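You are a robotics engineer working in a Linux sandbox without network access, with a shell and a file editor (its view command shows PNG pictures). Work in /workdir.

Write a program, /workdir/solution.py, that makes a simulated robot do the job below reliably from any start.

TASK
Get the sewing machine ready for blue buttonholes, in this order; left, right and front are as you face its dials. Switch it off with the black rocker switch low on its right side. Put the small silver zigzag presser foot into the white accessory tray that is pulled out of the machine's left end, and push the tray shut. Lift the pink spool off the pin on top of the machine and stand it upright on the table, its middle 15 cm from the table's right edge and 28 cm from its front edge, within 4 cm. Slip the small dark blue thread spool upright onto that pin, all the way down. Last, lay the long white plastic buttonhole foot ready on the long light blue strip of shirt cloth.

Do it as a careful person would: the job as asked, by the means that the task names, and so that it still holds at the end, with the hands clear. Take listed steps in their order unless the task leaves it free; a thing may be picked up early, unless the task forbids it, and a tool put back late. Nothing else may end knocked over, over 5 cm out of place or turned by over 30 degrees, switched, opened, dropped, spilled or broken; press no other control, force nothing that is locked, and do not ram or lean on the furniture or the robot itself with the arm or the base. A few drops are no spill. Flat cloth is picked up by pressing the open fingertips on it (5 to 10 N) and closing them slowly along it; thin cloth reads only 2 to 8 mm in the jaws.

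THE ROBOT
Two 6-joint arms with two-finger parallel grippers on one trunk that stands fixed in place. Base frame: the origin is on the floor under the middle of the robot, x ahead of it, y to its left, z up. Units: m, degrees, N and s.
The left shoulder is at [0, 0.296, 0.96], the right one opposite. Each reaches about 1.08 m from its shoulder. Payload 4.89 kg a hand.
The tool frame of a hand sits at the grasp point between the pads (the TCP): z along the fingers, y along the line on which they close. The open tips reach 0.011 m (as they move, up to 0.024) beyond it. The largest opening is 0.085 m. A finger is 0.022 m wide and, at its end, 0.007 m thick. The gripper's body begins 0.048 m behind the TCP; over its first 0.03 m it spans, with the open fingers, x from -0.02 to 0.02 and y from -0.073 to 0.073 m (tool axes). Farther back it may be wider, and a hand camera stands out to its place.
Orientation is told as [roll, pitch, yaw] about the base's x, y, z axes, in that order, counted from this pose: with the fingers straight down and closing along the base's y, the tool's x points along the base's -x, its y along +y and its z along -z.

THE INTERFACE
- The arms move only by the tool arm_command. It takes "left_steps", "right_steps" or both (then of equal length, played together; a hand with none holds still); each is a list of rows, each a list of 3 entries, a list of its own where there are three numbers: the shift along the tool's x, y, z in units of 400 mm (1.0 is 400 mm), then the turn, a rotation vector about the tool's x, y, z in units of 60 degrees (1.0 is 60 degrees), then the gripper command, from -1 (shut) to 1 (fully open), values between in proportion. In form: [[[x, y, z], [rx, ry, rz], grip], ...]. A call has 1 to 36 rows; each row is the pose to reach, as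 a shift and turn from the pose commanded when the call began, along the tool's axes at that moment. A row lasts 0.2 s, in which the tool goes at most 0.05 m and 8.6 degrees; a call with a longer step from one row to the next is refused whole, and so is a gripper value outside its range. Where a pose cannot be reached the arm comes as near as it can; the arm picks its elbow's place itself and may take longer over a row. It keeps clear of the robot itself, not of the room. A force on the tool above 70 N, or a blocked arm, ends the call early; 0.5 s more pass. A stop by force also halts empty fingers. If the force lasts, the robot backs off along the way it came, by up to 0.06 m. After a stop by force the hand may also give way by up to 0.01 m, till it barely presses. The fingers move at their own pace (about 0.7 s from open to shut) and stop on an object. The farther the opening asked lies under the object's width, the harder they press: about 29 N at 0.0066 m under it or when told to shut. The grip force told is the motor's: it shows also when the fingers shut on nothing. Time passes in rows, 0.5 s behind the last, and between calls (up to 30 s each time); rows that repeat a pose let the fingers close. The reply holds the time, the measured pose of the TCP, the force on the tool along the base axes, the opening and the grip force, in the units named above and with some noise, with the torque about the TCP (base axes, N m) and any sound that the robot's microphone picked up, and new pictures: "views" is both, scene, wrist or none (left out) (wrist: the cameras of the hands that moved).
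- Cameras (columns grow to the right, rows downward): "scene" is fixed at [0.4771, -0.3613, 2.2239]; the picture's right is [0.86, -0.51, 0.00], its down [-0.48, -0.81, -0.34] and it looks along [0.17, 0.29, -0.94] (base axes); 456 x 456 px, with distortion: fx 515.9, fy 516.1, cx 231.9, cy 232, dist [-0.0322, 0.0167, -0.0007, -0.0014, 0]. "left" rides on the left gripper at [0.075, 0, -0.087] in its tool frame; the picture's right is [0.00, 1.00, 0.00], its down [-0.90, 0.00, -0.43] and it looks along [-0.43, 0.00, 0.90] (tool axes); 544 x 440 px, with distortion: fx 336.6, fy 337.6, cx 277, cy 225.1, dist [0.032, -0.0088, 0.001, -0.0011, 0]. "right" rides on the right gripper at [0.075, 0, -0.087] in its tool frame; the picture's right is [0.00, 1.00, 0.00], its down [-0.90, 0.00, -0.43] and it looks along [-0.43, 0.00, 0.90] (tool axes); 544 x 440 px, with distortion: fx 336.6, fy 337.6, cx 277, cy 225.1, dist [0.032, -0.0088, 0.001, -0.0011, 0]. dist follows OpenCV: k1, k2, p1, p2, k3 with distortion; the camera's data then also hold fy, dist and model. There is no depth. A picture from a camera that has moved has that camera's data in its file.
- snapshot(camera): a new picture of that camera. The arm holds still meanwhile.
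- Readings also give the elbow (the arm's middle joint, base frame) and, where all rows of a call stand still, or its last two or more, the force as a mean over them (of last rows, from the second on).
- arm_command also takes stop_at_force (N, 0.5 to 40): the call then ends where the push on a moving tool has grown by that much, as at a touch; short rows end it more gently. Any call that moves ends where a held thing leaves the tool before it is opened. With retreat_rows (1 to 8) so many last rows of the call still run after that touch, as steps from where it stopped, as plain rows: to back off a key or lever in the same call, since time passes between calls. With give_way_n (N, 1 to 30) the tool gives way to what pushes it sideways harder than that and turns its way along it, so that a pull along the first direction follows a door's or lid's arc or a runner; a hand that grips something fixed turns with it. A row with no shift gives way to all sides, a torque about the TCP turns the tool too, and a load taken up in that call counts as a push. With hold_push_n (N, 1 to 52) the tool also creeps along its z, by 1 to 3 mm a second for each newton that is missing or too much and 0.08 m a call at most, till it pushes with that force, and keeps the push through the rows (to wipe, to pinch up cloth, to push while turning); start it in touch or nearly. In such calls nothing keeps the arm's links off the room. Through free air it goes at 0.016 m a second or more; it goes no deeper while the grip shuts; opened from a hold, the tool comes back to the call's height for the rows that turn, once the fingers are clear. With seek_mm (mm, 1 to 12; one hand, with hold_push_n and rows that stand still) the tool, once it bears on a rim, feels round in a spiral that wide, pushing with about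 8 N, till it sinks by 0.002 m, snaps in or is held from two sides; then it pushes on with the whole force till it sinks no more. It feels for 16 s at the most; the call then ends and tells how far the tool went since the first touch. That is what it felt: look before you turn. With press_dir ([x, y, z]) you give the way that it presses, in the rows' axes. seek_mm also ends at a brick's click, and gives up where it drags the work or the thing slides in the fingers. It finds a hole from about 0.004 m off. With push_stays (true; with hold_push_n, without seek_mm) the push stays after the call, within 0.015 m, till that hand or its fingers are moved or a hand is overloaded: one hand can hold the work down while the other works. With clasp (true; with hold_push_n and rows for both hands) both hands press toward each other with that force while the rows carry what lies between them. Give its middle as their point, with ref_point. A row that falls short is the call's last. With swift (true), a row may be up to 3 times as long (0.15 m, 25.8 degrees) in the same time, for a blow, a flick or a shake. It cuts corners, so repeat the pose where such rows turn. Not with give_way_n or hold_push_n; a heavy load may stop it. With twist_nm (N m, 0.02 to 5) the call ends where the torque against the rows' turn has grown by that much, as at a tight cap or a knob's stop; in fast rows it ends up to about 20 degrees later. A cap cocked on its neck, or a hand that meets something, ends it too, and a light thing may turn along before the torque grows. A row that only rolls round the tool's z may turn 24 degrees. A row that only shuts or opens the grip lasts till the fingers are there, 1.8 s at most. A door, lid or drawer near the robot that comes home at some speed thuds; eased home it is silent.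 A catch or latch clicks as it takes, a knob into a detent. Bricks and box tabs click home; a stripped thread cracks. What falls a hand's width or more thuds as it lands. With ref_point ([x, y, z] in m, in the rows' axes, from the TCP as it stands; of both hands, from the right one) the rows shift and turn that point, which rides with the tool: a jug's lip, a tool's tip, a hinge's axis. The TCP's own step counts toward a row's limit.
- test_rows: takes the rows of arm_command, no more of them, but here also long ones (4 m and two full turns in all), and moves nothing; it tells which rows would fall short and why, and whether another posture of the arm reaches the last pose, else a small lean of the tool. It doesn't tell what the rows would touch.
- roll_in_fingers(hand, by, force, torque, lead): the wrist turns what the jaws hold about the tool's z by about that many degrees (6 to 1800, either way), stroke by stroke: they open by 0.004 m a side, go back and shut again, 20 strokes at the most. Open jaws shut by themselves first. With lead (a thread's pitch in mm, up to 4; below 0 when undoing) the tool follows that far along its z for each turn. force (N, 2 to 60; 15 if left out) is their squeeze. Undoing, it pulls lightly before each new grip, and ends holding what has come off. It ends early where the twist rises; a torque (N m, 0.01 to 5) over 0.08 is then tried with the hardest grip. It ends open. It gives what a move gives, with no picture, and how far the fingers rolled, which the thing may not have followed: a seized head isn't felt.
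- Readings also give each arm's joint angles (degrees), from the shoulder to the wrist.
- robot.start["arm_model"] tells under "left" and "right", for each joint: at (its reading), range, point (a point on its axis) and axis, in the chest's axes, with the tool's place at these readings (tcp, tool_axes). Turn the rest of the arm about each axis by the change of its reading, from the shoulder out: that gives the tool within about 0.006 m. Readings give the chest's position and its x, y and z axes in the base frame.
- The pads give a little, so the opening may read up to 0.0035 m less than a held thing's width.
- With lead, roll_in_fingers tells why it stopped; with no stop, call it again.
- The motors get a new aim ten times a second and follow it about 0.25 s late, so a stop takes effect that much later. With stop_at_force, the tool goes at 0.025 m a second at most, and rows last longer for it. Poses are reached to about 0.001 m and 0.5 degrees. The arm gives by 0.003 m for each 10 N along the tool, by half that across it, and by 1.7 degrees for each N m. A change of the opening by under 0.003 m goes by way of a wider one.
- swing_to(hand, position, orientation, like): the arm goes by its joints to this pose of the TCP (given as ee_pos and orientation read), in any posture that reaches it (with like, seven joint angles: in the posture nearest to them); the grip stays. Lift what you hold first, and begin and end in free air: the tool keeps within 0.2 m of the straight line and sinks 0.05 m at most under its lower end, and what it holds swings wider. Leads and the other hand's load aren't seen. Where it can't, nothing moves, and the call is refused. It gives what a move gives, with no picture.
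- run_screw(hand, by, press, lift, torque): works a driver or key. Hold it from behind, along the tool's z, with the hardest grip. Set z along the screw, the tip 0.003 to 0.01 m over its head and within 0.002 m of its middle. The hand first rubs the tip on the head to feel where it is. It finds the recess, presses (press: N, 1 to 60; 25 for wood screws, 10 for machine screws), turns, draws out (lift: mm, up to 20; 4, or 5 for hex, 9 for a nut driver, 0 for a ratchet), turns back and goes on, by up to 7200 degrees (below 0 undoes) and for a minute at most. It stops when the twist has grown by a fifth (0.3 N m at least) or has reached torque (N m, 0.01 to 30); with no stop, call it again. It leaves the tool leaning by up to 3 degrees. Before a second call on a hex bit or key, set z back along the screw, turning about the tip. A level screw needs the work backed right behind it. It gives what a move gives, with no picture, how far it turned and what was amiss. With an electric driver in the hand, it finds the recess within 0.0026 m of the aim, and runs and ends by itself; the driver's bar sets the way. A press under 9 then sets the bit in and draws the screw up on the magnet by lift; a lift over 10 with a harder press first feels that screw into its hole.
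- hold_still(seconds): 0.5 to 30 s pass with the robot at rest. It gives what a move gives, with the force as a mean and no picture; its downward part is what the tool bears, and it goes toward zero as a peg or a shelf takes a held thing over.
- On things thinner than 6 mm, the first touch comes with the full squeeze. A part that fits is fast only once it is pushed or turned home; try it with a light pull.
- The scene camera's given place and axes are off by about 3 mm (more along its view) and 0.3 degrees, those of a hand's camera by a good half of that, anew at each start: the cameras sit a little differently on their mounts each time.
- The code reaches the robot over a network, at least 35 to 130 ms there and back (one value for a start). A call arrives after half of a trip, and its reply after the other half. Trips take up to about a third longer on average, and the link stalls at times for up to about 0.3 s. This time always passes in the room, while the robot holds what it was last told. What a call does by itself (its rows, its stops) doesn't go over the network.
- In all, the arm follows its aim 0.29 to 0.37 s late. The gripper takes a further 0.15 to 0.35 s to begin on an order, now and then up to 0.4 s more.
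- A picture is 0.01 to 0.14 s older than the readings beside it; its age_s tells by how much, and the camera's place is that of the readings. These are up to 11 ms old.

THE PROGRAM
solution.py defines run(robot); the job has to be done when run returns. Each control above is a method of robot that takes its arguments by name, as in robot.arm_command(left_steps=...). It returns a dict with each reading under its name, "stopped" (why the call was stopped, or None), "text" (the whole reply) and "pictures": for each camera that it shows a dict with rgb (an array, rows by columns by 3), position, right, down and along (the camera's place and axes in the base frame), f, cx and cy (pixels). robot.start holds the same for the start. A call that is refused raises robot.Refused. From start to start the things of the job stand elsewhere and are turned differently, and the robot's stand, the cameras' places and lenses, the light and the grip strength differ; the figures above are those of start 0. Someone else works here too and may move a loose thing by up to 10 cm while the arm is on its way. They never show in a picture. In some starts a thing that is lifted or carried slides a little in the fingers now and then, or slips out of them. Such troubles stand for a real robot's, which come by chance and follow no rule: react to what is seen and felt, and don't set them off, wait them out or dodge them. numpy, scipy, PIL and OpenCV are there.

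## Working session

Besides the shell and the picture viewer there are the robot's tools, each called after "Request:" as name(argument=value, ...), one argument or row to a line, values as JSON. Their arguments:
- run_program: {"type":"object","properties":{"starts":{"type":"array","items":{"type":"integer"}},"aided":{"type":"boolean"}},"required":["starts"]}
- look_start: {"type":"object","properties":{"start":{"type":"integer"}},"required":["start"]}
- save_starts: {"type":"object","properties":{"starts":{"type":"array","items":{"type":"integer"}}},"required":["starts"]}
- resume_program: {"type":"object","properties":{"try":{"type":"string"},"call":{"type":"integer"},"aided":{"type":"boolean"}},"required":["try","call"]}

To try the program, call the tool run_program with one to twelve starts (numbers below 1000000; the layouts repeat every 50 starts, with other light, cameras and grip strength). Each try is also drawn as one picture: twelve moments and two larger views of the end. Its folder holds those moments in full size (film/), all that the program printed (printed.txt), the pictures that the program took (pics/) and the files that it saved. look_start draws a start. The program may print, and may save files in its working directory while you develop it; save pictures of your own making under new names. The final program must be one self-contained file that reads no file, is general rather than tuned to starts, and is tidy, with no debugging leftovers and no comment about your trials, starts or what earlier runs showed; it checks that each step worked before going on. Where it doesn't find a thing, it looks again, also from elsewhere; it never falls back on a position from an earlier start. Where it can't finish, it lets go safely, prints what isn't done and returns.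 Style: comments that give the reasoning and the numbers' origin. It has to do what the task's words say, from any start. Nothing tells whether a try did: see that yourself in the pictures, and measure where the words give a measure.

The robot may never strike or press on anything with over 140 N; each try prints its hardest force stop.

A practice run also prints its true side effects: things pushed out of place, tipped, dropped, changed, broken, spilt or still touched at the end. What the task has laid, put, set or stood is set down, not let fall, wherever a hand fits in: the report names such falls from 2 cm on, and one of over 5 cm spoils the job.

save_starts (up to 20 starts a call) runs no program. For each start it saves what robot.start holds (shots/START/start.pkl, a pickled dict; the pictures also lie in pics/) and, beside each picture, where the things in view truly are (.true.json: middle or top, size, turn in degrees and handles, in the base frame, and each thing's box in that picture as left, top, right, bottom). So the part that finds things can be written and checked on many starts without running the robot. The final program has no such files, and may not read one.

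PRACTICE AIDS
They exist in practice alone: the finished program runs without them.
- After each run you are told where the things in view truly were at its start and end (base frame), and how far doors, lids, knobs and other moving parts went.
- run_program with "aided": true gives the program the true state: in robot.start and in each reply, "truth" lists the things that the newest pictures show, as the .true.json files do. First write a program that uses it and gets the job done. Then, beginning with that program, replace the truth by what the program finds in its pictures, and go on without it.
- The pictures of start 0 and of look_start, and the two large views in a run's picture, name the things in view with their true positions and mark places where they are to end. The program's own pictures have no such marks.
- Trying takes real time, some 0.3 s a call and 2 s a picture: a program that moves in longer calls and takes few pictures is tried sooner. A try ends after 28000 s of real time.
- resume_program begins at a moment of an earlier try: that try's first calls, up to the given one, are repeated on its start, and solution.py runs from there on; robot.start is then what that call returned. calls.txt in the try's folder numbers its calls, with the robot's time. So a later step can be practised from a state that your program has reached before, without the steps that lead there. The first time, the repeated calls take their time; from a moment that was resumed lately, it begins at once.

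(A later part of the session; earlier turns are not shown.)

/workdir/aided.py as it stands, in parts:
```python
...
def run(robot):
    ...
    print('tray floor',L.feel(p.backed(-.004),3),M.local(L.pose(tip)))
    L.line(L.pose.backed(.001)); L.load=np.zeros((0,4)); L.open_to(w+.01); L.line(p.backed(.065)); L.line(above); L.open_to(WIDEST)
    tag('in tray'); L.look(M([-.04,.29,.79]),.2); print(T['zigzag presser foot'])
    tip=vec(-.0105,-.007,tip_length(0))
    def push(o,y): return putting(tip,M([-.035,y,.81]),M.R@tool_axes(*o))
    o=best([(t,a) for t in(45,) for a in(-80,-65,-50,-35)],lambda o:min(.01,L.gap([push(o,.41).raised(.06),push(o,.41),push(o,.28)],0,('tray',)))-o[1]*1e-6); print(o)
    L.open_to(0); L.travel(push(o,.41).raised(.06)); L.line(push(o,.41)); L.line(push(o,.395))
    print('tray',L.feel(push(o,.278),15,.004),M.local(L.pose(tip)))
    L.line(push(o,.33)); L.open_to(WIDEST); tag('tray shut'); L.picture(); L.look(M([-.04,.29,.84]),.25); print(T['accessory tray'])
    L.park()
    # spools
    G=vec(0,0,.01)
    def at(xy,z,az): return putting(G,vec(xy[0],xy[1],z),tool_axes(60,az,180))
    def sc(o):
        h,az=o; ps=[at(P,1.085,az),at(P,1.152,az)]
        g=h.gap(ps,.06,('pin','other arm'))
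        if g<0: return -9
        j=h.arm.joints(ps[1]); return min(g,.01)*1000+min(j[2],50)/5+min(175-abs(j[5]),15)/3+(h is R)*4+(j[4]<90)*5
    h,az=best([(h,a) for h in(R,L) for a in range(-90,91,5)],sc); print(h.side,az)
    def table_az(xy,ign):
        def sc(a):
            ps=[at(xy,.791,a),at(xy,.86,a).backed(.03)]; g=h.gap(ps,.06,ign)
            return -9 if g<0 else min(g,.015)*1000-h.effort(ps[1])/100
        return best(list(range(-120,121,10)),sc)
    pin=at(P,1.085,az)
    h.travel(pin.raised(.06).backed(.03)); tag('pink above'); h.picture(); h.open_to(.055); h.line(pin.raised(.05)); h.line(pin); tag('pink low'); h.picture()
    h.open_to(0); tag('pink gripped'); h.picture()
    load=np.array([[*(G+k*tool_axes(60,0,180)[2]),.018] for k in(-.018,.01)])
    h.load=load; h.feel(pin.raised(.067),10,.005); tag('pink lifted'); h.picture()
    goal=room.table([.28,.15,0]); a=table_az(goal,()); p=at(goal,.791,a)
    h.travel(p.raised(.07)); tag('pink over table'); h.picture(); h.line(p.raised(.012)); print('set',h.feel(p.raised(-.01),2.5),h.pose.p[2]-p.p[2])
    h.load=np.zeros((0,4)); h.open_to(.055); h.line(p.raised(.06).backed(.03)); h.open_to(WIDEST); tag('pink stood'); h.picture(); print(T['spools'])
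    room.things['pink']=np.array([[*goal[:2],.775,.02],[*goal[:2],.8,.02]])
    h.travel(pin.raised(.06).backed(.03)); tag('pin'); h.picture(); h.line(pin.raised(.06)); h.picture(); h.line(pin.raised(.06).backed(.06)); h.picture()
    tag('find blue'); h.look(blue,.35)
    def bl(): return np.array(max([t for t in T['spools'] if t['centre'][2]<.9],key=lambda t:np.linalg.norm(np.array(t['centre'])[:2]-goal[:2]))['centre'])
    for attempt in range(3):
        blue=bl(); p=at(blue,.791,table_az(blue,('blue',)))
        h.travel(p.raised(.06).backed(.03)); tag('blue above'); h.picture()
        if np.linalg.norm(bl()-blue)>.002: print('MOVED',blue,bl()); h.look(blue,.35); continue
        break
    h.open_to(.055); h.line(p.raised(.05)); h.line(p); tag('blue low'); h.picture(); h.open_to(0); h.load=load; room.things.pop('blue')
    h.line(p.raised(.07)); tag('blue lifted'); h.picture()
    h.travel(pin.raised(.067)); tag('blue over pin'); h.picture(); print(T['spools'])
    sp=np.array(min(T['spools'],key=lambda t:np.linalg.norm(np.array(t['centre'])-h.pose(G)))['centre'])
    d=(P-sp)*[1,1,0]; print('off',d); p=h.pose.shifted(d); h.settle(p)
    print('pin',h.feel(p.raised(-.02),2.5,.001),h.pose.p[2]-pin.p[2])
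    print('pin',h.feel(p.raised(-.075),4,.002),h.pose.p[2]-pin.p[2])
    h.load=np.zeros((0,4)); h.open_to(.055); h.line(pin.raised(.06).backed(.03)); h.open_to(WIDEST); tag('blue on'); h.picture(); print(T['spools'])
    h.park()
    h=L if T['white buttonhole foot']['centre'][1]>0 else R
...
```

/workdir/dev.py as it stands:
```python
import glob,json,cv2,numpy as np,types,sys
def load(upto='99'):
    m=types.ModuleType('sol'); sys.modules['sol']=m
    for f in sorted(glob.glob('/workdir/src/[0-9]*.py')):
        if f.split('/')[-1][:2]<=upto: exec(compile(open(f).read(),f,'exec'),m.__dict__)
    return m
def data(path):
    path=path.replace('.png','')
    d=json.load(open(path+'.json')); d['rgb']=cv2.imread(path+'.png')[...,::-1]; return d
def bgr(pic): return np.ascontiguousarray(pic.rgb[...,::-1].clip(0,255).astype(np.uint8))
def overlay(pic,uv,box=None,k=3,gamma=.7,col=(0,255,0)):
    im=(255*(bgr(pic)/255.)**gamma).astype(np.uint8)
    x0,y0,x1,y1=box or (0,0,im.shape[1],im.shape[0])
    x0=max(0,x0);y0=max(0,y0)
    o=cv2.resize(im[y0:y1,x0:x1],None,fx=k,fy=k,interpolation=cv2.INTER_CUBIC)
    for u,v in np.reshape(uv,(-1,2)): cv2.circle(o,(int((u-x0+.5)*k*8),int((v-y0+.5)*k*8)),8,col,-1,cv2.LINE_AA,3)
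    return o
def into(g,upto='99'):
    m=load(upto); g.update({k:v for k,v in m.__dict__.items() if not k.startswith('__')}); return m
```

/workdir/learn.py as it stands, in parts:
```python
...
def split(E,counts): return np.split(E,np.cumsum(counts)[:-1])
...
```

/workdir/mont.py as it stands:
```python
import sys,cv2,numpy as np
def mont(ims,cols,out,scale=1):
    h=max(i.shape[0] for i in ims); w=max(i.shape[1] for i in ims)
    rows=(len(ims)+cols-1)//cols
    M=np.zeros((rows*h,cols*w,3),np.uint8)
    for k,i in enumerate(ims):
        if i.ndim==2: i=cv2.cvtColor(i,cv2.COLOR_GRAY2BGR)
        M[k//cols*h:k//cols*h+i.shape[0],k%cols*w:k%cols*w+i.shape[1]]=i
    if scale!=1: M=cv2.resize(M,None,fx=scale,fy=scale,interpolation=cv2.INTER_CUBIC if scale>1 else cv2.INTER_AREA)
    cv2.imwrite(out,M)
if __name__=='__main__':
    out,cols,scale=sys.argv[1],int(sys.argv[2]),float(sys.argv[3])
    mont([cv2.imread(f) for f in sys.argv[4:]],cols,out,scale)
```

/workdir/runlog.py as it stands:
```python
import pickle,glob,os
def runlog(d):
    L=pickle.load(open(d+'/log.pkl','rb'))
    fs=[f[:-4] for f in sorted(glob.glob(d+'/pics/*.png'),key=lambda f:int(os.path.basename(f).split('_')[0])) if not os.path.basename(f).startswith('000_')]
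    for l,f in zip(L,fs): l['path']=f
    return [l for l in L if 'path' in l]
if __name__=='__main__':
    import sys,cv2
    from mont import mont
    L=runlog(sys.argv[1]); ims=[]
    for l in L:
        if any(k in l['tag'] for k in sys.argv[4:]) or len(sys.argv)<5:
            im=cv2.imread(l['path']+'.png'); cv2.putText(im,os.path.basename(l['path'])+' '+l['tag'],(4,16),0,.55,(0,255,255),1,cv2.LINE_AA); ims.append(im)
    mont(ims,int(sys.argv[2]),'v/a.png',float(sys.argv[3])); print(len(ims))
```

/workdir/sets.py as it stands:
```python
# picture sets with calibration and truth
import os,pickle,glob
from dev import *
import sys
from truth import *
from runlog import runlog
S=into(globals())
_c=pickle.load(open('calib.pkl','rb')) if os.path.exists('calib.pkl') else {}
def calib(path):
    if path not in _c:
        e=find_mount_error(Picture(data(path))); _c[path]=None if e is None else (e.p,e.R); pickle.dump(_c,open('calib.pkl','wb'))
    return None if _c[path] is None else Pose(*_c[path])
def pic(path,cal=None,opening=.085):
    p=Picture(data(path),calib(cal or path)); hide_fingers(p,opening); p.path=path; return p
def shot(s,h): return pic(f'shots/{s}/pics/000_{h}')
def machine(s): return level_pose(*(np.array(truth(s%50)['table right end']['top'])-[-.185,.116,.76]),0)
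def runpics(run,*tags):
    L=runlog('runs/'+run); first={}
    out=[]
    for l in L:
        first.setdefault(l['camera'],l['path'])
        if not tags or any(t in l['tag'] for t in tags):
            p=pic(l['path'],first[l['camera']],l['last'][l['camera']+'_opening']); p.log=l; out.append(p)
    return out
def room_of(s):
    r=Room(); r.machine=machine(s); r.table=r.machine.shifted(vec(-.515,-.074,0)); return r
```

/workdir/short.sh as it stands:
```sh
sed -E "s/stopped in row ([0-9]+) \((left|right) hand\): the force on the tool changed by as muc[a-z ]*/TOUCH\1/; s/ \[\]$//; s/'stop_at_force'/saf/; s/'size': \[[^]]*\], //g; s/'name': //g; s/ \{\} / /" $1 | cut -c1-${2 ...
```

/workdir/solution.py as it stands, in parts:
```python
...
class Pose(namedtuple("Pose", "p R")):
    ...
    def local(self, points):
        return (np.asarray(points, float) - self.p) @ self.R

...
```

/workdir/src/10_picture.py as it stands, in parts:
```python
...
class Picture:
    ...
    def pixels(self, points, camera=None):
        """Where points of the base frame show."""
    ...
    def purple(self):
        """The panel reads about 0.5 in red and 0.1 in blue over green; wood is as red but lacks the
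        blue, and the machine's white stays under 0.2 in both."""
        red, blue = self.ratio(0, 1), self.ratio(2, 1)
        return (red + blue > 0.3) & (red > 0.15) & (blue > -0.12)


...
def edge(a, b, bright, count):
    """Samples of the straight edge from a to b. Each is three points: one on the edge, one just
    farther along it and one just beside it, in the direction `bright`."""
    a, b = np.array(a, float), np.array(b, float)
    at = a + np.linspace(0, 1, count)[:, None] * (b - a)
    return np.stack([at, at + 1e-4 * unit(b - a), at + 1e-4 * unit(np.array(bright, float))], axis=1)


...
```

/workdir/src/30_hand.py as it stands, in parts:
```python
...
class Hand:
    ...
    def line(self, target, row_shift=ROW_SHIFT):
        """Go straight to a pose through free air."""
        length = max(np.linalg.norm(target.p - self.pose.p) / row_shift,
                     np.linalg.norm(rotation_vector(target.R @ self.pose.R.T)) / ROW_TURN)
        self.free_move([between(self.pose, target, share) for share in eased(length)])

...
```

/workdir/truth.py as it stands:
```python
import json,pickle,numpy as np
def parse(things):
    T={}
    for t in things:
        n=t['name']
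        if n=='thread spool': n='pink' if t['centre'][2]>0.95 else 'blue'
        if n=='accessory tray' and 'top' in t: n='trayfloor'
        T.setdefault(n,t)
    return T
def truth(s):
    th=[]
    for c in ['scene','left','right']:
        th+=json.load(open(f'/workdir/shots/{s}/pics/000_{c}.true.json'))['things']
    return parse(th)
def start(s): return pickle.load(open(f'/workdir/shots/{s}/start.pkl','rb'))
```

View /workdir/v/a.png

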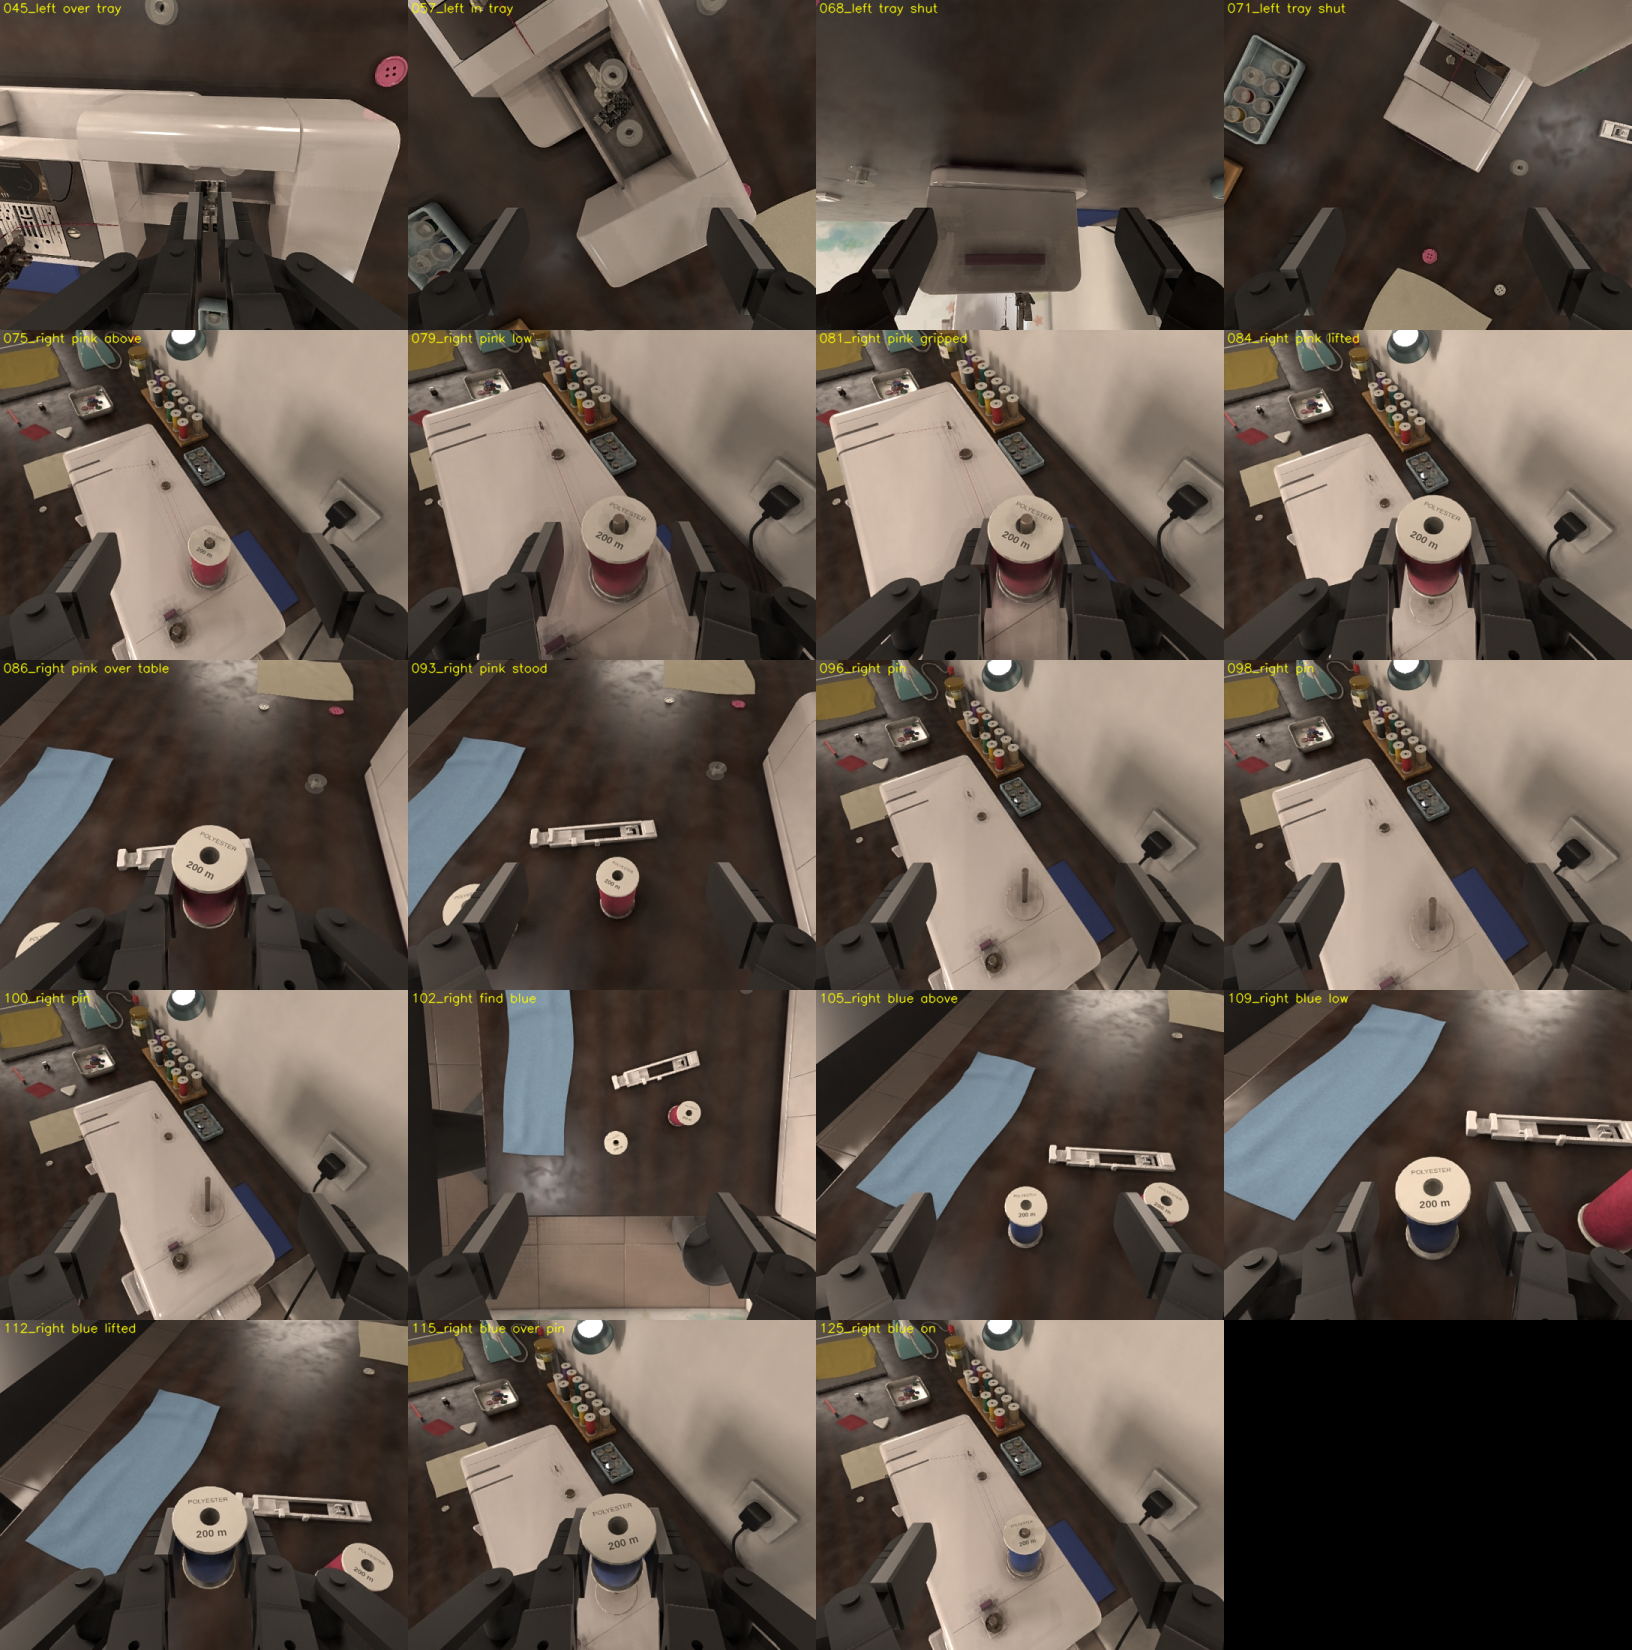

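```bash
cd /workdir && cat > t8.py <<'E'
from sets import *
for n in ('zigzag presser foot','white buttonhole foot','blue','shirt placket strip'):
    P=np.array([machine(s).local(truth(s)[n]['centre']) for s in range(50)])
    print(n,P.min(0).round(3),P.max(0).round(3),sorted(round(truth(s)[n].get('yaw',0)) for s in range(50))[::7])
print(truth(0))
print(sorted((round(machine(s).p[0],2),round(machine(s).p[1],2),s) for s in range(50)))
E
python3 t8.py; cat runs/006_start6/printed.txt | bash short.sh /dev/stdin 170 | sed -n 1,40p
```

```text
zigzag presser foot [-0.354  0.192  0.763] [-0.129  0.313  0.763] [-170, -142, -87, 3, 50, 83, 141, 174]
white buttonhole foot [-0.275  0.127  0.764] [-0.159  0.271  0.764] [-171, -90, -40, 2, 80, 96, 121, 168]
blue [-0.361  0.015  0.787] [-0.182  0.076  0.787] [-175, -137, -83, -35, 25, 93, 137, 178]
shirt placket strip [-0.438  0.141  0.761] [-0.438  0.141  0.761] [0, 0, 0, 0, 0, 0, 0, 0]
{'power switch': {'name': 'power switch', 'centre': [0.974, -0.249, 0.818], 'handles': [[0.974, -0.253, 0.819]], 'moves': 'turns', 'axis': [-1.0, 0.0, 0.0], 'pivot': [0.974, -0.247, 0.818], 'now': 12.0, 'shut_open': [-12.0, 12.0], 'box': [359, 279, 366, 286]}, 'zigzag presser foot': {'name': 'zigzag presser foot', 'centre': [0.812, 0.082, 0.763], 'size': [0.016, 0.031, 0.006], 'yaw': 63.0, 'tilt': 0, 'foot_top_z': [0.76, 0.766], 'box': [246, 220, 256, 225]}, 'accessory tray': {'name': 'accessory tray', 'centre': [0.971, 0.153, 0.812], 'handles': [[0.987, 0.209, 0.827]], 'moves': 'slides', 'axis': [0.0, 1.0, 0.0], 'now': 0.1, 'shut_open': [0.0, 0.1], 'box': [263, 144, 303, 210]}, 'pink': {'name': 'thread spool', 'centre': [1.02, -0.176, 1.081], 'size': [0.029, 0.029, 0.054], 'yaw': -59.0, 'tilt': 0, 'foot_top_z': [1.054, 1.108], 'box': [377, 210,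 396, 229]}, 'table right end': {'name': 'table right end', 'top': [0.835, -0.06, 0.76], 'size': [0.34, 0.16], 'yaw': -90.0}, 'blue': {'name': 'thread spool', 'centre': [0.811, -0.159, 0.787], 'size': [0.029, 0.029, 0.054], 'yaw': 156.0, 'tilt': 0, 'foot_top_z': [0.76, 0.814], 'box': [289, 280, 301, 294]}, 'spool pin': {'name': 'spool pin', 'top': [1.02, -0.176, 1.054], 'size': [0.034, 0.034], 'yaw': -90.0}, 'white buttonhole foot': {'name': 'white buttonhole foot', 'centre': [0.755, -0.005, 0.764], 'size': [0.024, 0.107, 0.009], 'yaw': -44.0, 'tilt': 0, 'foot_top_z': [0.76, 0.769], 'box': [243, 237, 258, 273]}, 'shirt placket strip': {'name': 'shirt placket strip', 'centre': [0.582, -0.035, 0.761], 'corners': [[0.631, 0.08, 0.762], [0.542, 0.085, 0.763], [0.527, -0.152, 0.76], [0.617, -0.158, 0.76]], 'top_z': 0.763, 'box': [172, 252, 236, 338]}}
[(np.float64(0.77), np.float64(-0.23), 20), (np.float64(0.77), np.float64(-0.13), 19), (np.float64(0.77), np.float64(-0.13), 34), (np.float64(0.77), np.float64(-0.13), 47), (np.float64(0.77), np.float64(-0.03), 6), (np.float64(0.77), np.float64(-0.03), 10), (np.float64(0.77), np.float64(-0.03), 12), (np.float64(0.77), np.float64(-0.03), 14), (np.float64(0.77), np.float64(-0.03), 49), (np.float64(0.77), np.float64(0.07), 24), (np.float64(0.77), np.float64(0.17), 38), (np.float64(0.82), np.float64(-0.18), 29), (np.float64(0.82), np.float64(-0.08), 23), (np.float64(0.82), np.float64(-0.08), 41), (np.float64(0.82), np.float64(-0.08), 48), (np.float64(0.82), np.float64(-0.03), 4), (np.float64(0.82), np.float64(0.02), 2), (np.float64(0.82), np.float64(0.02), 5), (np.float64(0.82), np.float64(0.02), 39), (np.float64(0.82), np.float64(0.02), 45), (np.float64(0.82), np.float64(0.02), 46), (np.float64(0.87), np.float64(-0.13), 11), (np.float64(0.87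), np.float64(-0.08), 22), (np.float64(0.87), np.float64(-0.08), 33), (np.float64(0.87), np.float64(-0.08), 42), (np.float64(0.87), np.float64(-0.03), 1), (np.float64(0.87), np.float64(-0.03), 7), (np.float64(0.87), np.float64(-0.03), 8), (np.float64(0.87), np.float64(-0.03), 15), (np.float64(0.87), np.float64(-0.03), 17), (np.float64(0.87), np.float64(-0.03), 30), (np.float64(0.87), np.float64(-0.03), 40), (np.float64(0.87), np.float64(0.02), 44), (np.float64(0.92), np.float64(-0.08), 16), (np.float64(0.92), np.float64(-0.08), 37), (np.float64(0.92), np.float64(-0.08), 43), (np.float64(0.92), np.float64(0.02), 13), (np.float64(0.92), np.float64(0.02), 35), (np.float64(0.92), np.float64(0.02), 36), (np.float64(0.92), np.float64(0.12), 3), (np.float64(0.92), np.float64(0.12), 28), (np.float64(0.92), np.float64(0.12), 32), (np.float64(0.97), np.float64(-0.13), 26), (np.float64(0.97), np.float64(-0.13), 31), (np.float64(0.97), np.float64(-0.03), 18), (np.float64(1.02), np.float64(-0.18), 0), (np.float64(1.02), np.float64(-0.18), 9), (np.float64(1.02), np.float64(-0.18), 25), (np.float64(1.02), np.float64(-0.18), 27), (np.float64(1.02), np.float64(0.02), 21)]
  1 2.5 left 8 [0.4506, 0.2804, 1.2802] [-0.2, -35.2, 0.1] F [-0.3, -0.2, 0.2] w 0.0853 0.0 None ["left joints allow a turn about the tool's z of: [170.0, -170.0]"]
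  2 snapshot left first
  3 5.5 right 8 [0.4496, -0.2003, 1.2801] [-0.2, -35.1, 0.0] F [0.2, -0.6, 0.2] w 0.0853 0.1 None ["right joints allow a turn about the tool's z of: [160.0, -190.0]"]
  4 snapshot right first
  5 8.2 left 8 [0.4181, 0.4082, 1.2188] [-0.2, 0.2, -0.2] F [-1.1, -0.7, -0.1] w 0.0853 0.1 None ["left joints allow a turn about the tool's z of: [150.0, -190.0]"]
  6 11.2 right 9 [0.5161, 0.0252, 1.1805] [0.0, -30.1, 0.0] F [-0.4, -0.4, -0.7] w 0.0853 0.1 None ["right joints allow a turn about the tool's z of: [140.0, -210.0]"]
  7 snapshot right machine
  8 16.9 right 21 [0.3763, -0.0054, 1.1022] [0.1, 19.5, 120.1] F [0.3, -0.7, 0.2] w 0.0853 0.1 None ["right joints allow a turn about the tool's z of: [240.0, -100.0]"]
  9 snapshot right corner
  10 19.9 right 7 [0.4781, 0.1079, 1.0714] [0.1, 20.2, 150.1] F [-0.6, -0.7, 0.1] w 0.0853 0.0 None ["right joints allow a turn about the tool's z of: [270.0, -70.0]"]
  11 snapshot right table
best 0.004 2 3
  12 26.7 right 25 [0.6771, -0.1703, 0.8781] [0.0, -45.0, 50.1] F [0.4, -0.7, -0.2] w 0.0853 0.0 None ["right joints allow a turn about the tool's z of: [210.0, -130.0]"]
  13 snapshot right switch
  14 28.7 right 1 [0.6772, -0.1703, 0.8782] [0.0, -45.0, 50.1] F [0.1, -0.8, -0.1] w 0.0 29.9 None ["right joints allow a turn about the tool's z of: [210.0, -130.0]"]
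  15 30.2 right 4 [0.7136, -0.1368, 0.8207] [0.0, -44.9, 50.1] F [-0.3, 0.7, 0.0] w 0.0 30.2 None ["right joints allow a turn about the tool's z of: [210.0, -130.0]"]
  16 snapshot right switch
  17 35.2 right 20 {saf: 8} [0.7136, -0.1225, 0.8205] [-0.1, -44.8, 50.0] F [0.9, -3.6, -0.5] w 0.0 29.8 TOUCH20; the commanded pose now lies on the row's line, as far al
press True [-0.04596681 -0.07324192  0.8107065 ]
  18 36.3 right 2 [0.7132, -0.1452, 0.8208] [0.0, -45.4, 49.9] F [-0.7, 0.0, 0.0] w 0.0 29.6 None ["right joints allow a turn about the tool's z of: [210.0, -130.0]"]
  19 37.8 right 4 [0.6772, -0.169, 0.8787] [0.3, -45.0, 49.5] F [0.1, 0.1, 0.0] w 0.0 29.7 None ["right joints allow a turn about the tool's z of: [210.0, -130.0]"]
  20 39.7 right 1 [0.6767, -0.1687, 0.879] [0.2, -44.9, 49.7] F [-0.8, 0.6, 0.1] w 0.0844 0.1 None ["right joints allow a turn about the tool's z of: [210.0, -130.0]"]
  21 snapshot right switched
-12.0
  22 44.2 right 16 [0.4196, -0.4092, 1.2186] [0.0, -0.2, 0.0] F [0.7, 0.3, -0.2] w 0.0844 0.1 None ["right joints allow a turn about the tool's z of: [190.0, -150.0]"]
  23 47.7 left 11 [0.5075, 0.1748, 1.0042] [0.2, 20.1, -0.2] F [-0.6, -0.1, 0.1] w 0.0853 0.1 None ["left joints allow a turn about the tool's z of: [180.0, -160.0]"]
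  24 snapshot left find zigzag
best 0.008 10 20
grasp 0 2
  25 50.8 left 8 [0.4804, 0.1754, 0.8567] [-0.3, -0.1, -28.7] F [0.2, 1.3, -0.1] w 0.0853 0.2 None ["left joints allow a turn about the tool's z of: [160.0, -190.0]"]
  26 snapshot left above zigzag
  27 52.6 left 1 [0.4804, 0.1755, 0.8568] [-0.3, -0.1, -28.6] F [0.0, -0.2, -0.8] w 0.0297 0.0 None ["left joints allow a turn about the tool's z of: [160.0, -190.0]"]
  28 53.9 left 3 [0.4805, 0.1747, 0.7988] [0.4, 0.0, -29.1] F [0.6, 0.2, 0.5] w 0.0297 0.0 None ["left joints allow a turn about the tool's z of: [160.0, -190.0]"]
  29 snapshot left low zigzag
  30 57.1 left 14 {saf: 3} [0.4806, 0.1751, 0.7836] [-0.3, 0.0, -29.1] F [-0.7, 0.9, 1.2] w 0.0297 0.0 TOUCH13; the commanded pose now lies on the row's line, as far alon
table True -0.002853981585265286
  31 58.2 left 2 [0.481, 0.1752, 0.7854] [-0.3, -0.1, -29.1] F [-0.6, -0.7, 0.6] w 0.0297 0.0 None ["left joints allow a turn about the tool's z of: [160.0, -190.0]"]
  32 59.6 left 1 [0.4809, 0.1752, 0.7877] [-0.3, -0.3, -29.2] F [-3.0, 0.3, 4.0] w 0.0089 37.1 stopped in row 1 (left hand): the force on the tool passed its limit at 70 
  33 61.1 left 4 [0.4816, 0.1755, 0.8677] [-0.2, -0.2, -29.1] F [0.1, -0.1, 0.6] w 0.0089 36.8 None ["left joints allow a turn about the tool's z of: [160.0, -190.0]", 's
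  34 snapshot left held zigzag
```

```bash
cd /workdir && cat e3.py | head -60; cat e1.py | head -50
```

```text
def setup(robot,P):
    robot=Spy(robot); robot.start={**START0,**robot.start}; room=Room()
    L,R=Hand(robot,'left',room),Hand(robot,'right',room); L.other,R.other=R,L
    M=room.machine=level_pose(*P,0,0); room.table=M.shifted(vec(-.515,-.074,0))
    return robot,room,L,R,M
def run(robot):
    robot,room,L,R,M=setup(robot,(.87,-.076)); T=robot.T; h=L
    N='zigzag presser foot'; t=T[N]; print(t)
    c=vec(*t['centre'][:2],.766)
    tip=vec(.008,0,tip_length(0))
    p=putting(tip,c,tool_axes(20,0))
    h.travel(p.backed(.09)); robot.tag='pre'; h.picture(); h.open_to(0); h.line(p.raised(.01)); h.feel(p.raised(-.008),3,.001)
    z=h.pose.raised(-.001)
    h.play([z.shifted(vec(-.005*k,.004*k,0)) for k in range(16)]); h.line(h.pose.raised(.03)); h.open_to(.03); robot.tag='dragged'; h.picture(); print(T[N])
    for N,w,al,tilts in((N,.016,0,(5,10,15,10)),('white buttonhole foot',.021,.011,(15,10,15,-10))):
      first=True
      for tilt in tilts:
        robot.tag=f'{N} {tilt}'; h.picture(); t=T[N]; print('-----',tilt,t)
        if t['tilt']>20: break
        F=level_pose(*t['centre'][:2],.76,t['yaw']-90)
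        az=F.yaw if math.cos(math.radians(F.yaw))>0 else F.yaw+180
        p=putting(vec(np.sign(tilt)*.011,0,tip_length(w+.014)),F([al,.0015*(al>0),0])-np.sign(tilt)*.008*heading(az),tool_axes(tilt,az))
        if first: h.line(h.pose.raised(.06)); h.travel(p.raised(.07)); h.open_to(w+.014); first=False
        h.line(p.raised(.012)); h.feel(p.raised(-.005),2.5,.0015)
        h.open_to(0); z=h.pose
        h.play([z.raised(.005),z.raised(.015)]); 
        h.play([z.raised(.015).shifted(vec(d,0,0)) for d in(-.02,0,-.02,0,0)]); h.picture(); print(T[N])
        if h.opening>.003: h.feel(z.raised(-.003),2.5,.0015)
        h.open_to(w+.014); h.line(z.raised(.025))
def setup(robot,P):
    robot=Spy(robot); robot.start={**START0,**robot.start}; room=Room()
    L,R=Hand(robot,'left',room),Hand(robot,'right',room); L.other,R.other=R,L
    M=room.machine=level_pose(*P,0,0); room.table=M.shifted(vec(-.515,-.074,0))
    return robot,room,L,R,M
def run(robot):
    robot,room,L,R,M=setup(robot,(.77,-.026)); T=robot.T; h=L
    h.grip=2*.03/WIDEST-1
    for up,w in((0,.012),(0,0),(.0007,.012),(.0042,0),(.0035,0)):
        robot.tag=f'{up} {w}'; h.picture(); t=T['zigzag presser foot']; print('-----',up,w,t)
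        p=putting(vec(0,0,tip_length(.03)),vec(*t['centre'][:2],.76),tool_axes(0,t['yaw']+270))
        h.line(p.raised(.004)); h.feel(p.raised(-.005),2.5,.001)
        z=h.pose
        if up: h.line(z.raised(up))
        h.open_to(w); h.play([h.pose]*2); z=h.pose
        h.play([z.raised(.005),z.raised(.015)]); h.picture(); print(T['zigzag presser foot'])
        h.play([z.raised(.015).shifted(vec(d,0,0)) for d in(.03,0,.03,0,0)]); h.picture(); print(T['zigzag presser foot'])
        h.feel(z.raised(-.003),2.5,.001); h.open_to(.03); h.line(z.raised(.015))
```

```bash
cd /workdir && cat > t8.py <<'E'
from sets import *
from mont import mont
M=machine(6)
ims=[]
for p in runpics('006_start6','switch'):
    if p.log['last']['right_opening']<.05: continue
    print(M.local(p.camera.p))
    # rectify on the side plane
    xs=np.arange(-.075,-.0,.0002); zs=np.arange(.85,.785,-.0002)
    for y in(-.0745,):
        pts=np.stack(np.broadcast_arrays(xs[None,:],y,zs[:,None]),-1)
        uv=p.pixels(M(pts)).astype(np.float32)
        im=cv2.remap(bgr(p),uv,None,cv2.INTER_CUBIC); im=(255*(im/255.)**.5).astype(np.uint8)
        for x in np.arange(-.07,0,.01): cv2.line(im,(int((x+.075)/.0002),0),(int((x+.075)/.0002),8),(0,255,0))
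        for z in np.arange(.79,.85,.01): cv2.line(im,(0,int((.85-z)/.0002)),(8,int((.85-z)/.0002)),(0,255,0))
        ims.append(im)
    u,v=p.pixels(M([-.046,-.075,.818])).astype(int)
    ims.append(overlay(p,[],(u-37,v-32,u+37,v+32),5,.5))
mont(ims,4,'v/a.png',1.1)
E
python3 t8.py
```

```text
[-0.1642478  -0.23126367  0.88804347]
[-0.1649406  -0.22937457  0.88923904]
```

View /workdir/v/a.png

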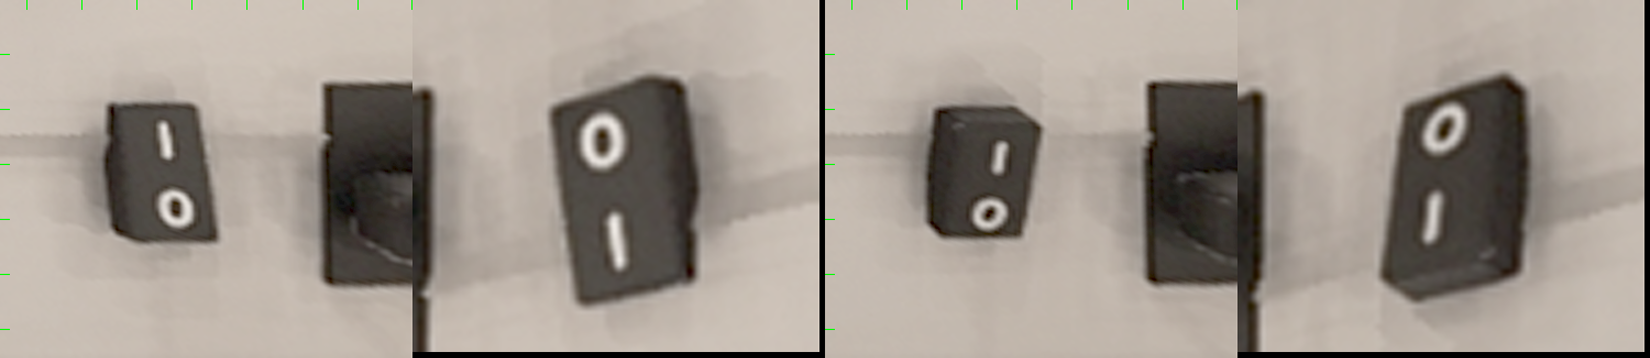

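```bash
cd /workdir && cat > t8.py <<'E'
from sets import *
from mont import mont
M=machine(6)
ims=[]
for p in runpics('006_start6','in tray','tray shut'):
    if p.path[-8:-5]=='068': continue
    print(M.local(p.camera.p))
    d=0 if 'in' in p.log['tag'] else -.1
    E=np.concatenate([edge((-.08,.385+d,.843),(.01,.385+d,.843),(0,-1,0),14),edge((.018,.345+d,.843),(.018,.378+d,.843),(-1,0,0),8),
       edge((-.02,.245+d,.806),(-.02,.33+d,.806),(-1,0,0),8),edge((-.062,.245+d,.782),(-.062,.33+d,.782),(-1,0,0),8),edge((-.02,.245+d,.782),(-.02,.33+d,.782),(-1,0,0),8)])
    ims.append(overlay(p,p.pixels(M(E[:,0])),(110,0,500,400),2,.6))
mont(ims,2,'v/a.png',1)
ims=[]
for p in runpics('006_start6','pink above','pink low','pink lifted','pin','blue lifted','blue over','blue on'):
    n=p.path.split('/')[-1][:3]
    if n in('075','079','084','096','098','112','115','125'):
        print(n,M.local(p.camera.p))
        ims.append(overlay(p,[],(205,205,345,400),3,.7))
mont(ims,4,'v/b.png',1)
E
python3 t8.py
```

```text
[-0.04549998  0.27726179  0.98750351]
[-0.03525689  0.28314218  1.08849428]
075 [-0.03811824 -0.06270149  1.27072647]
079 [-0.02423775 -0.04088941  1.197136  ]
084 [-0.02411056 -0.0394052   1.26342286]
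096 [-0.03811909 -0.0633947   1.27182737]
098 [-0.02442103 -0.04089675  1.25632805]
112 [-0.31157537 -0.00593496  0.97332969]
115 [-0.02422199 -0.04019581  1.26522855]
125 [-0.03713028 -0.06250142  1.27163174]
```

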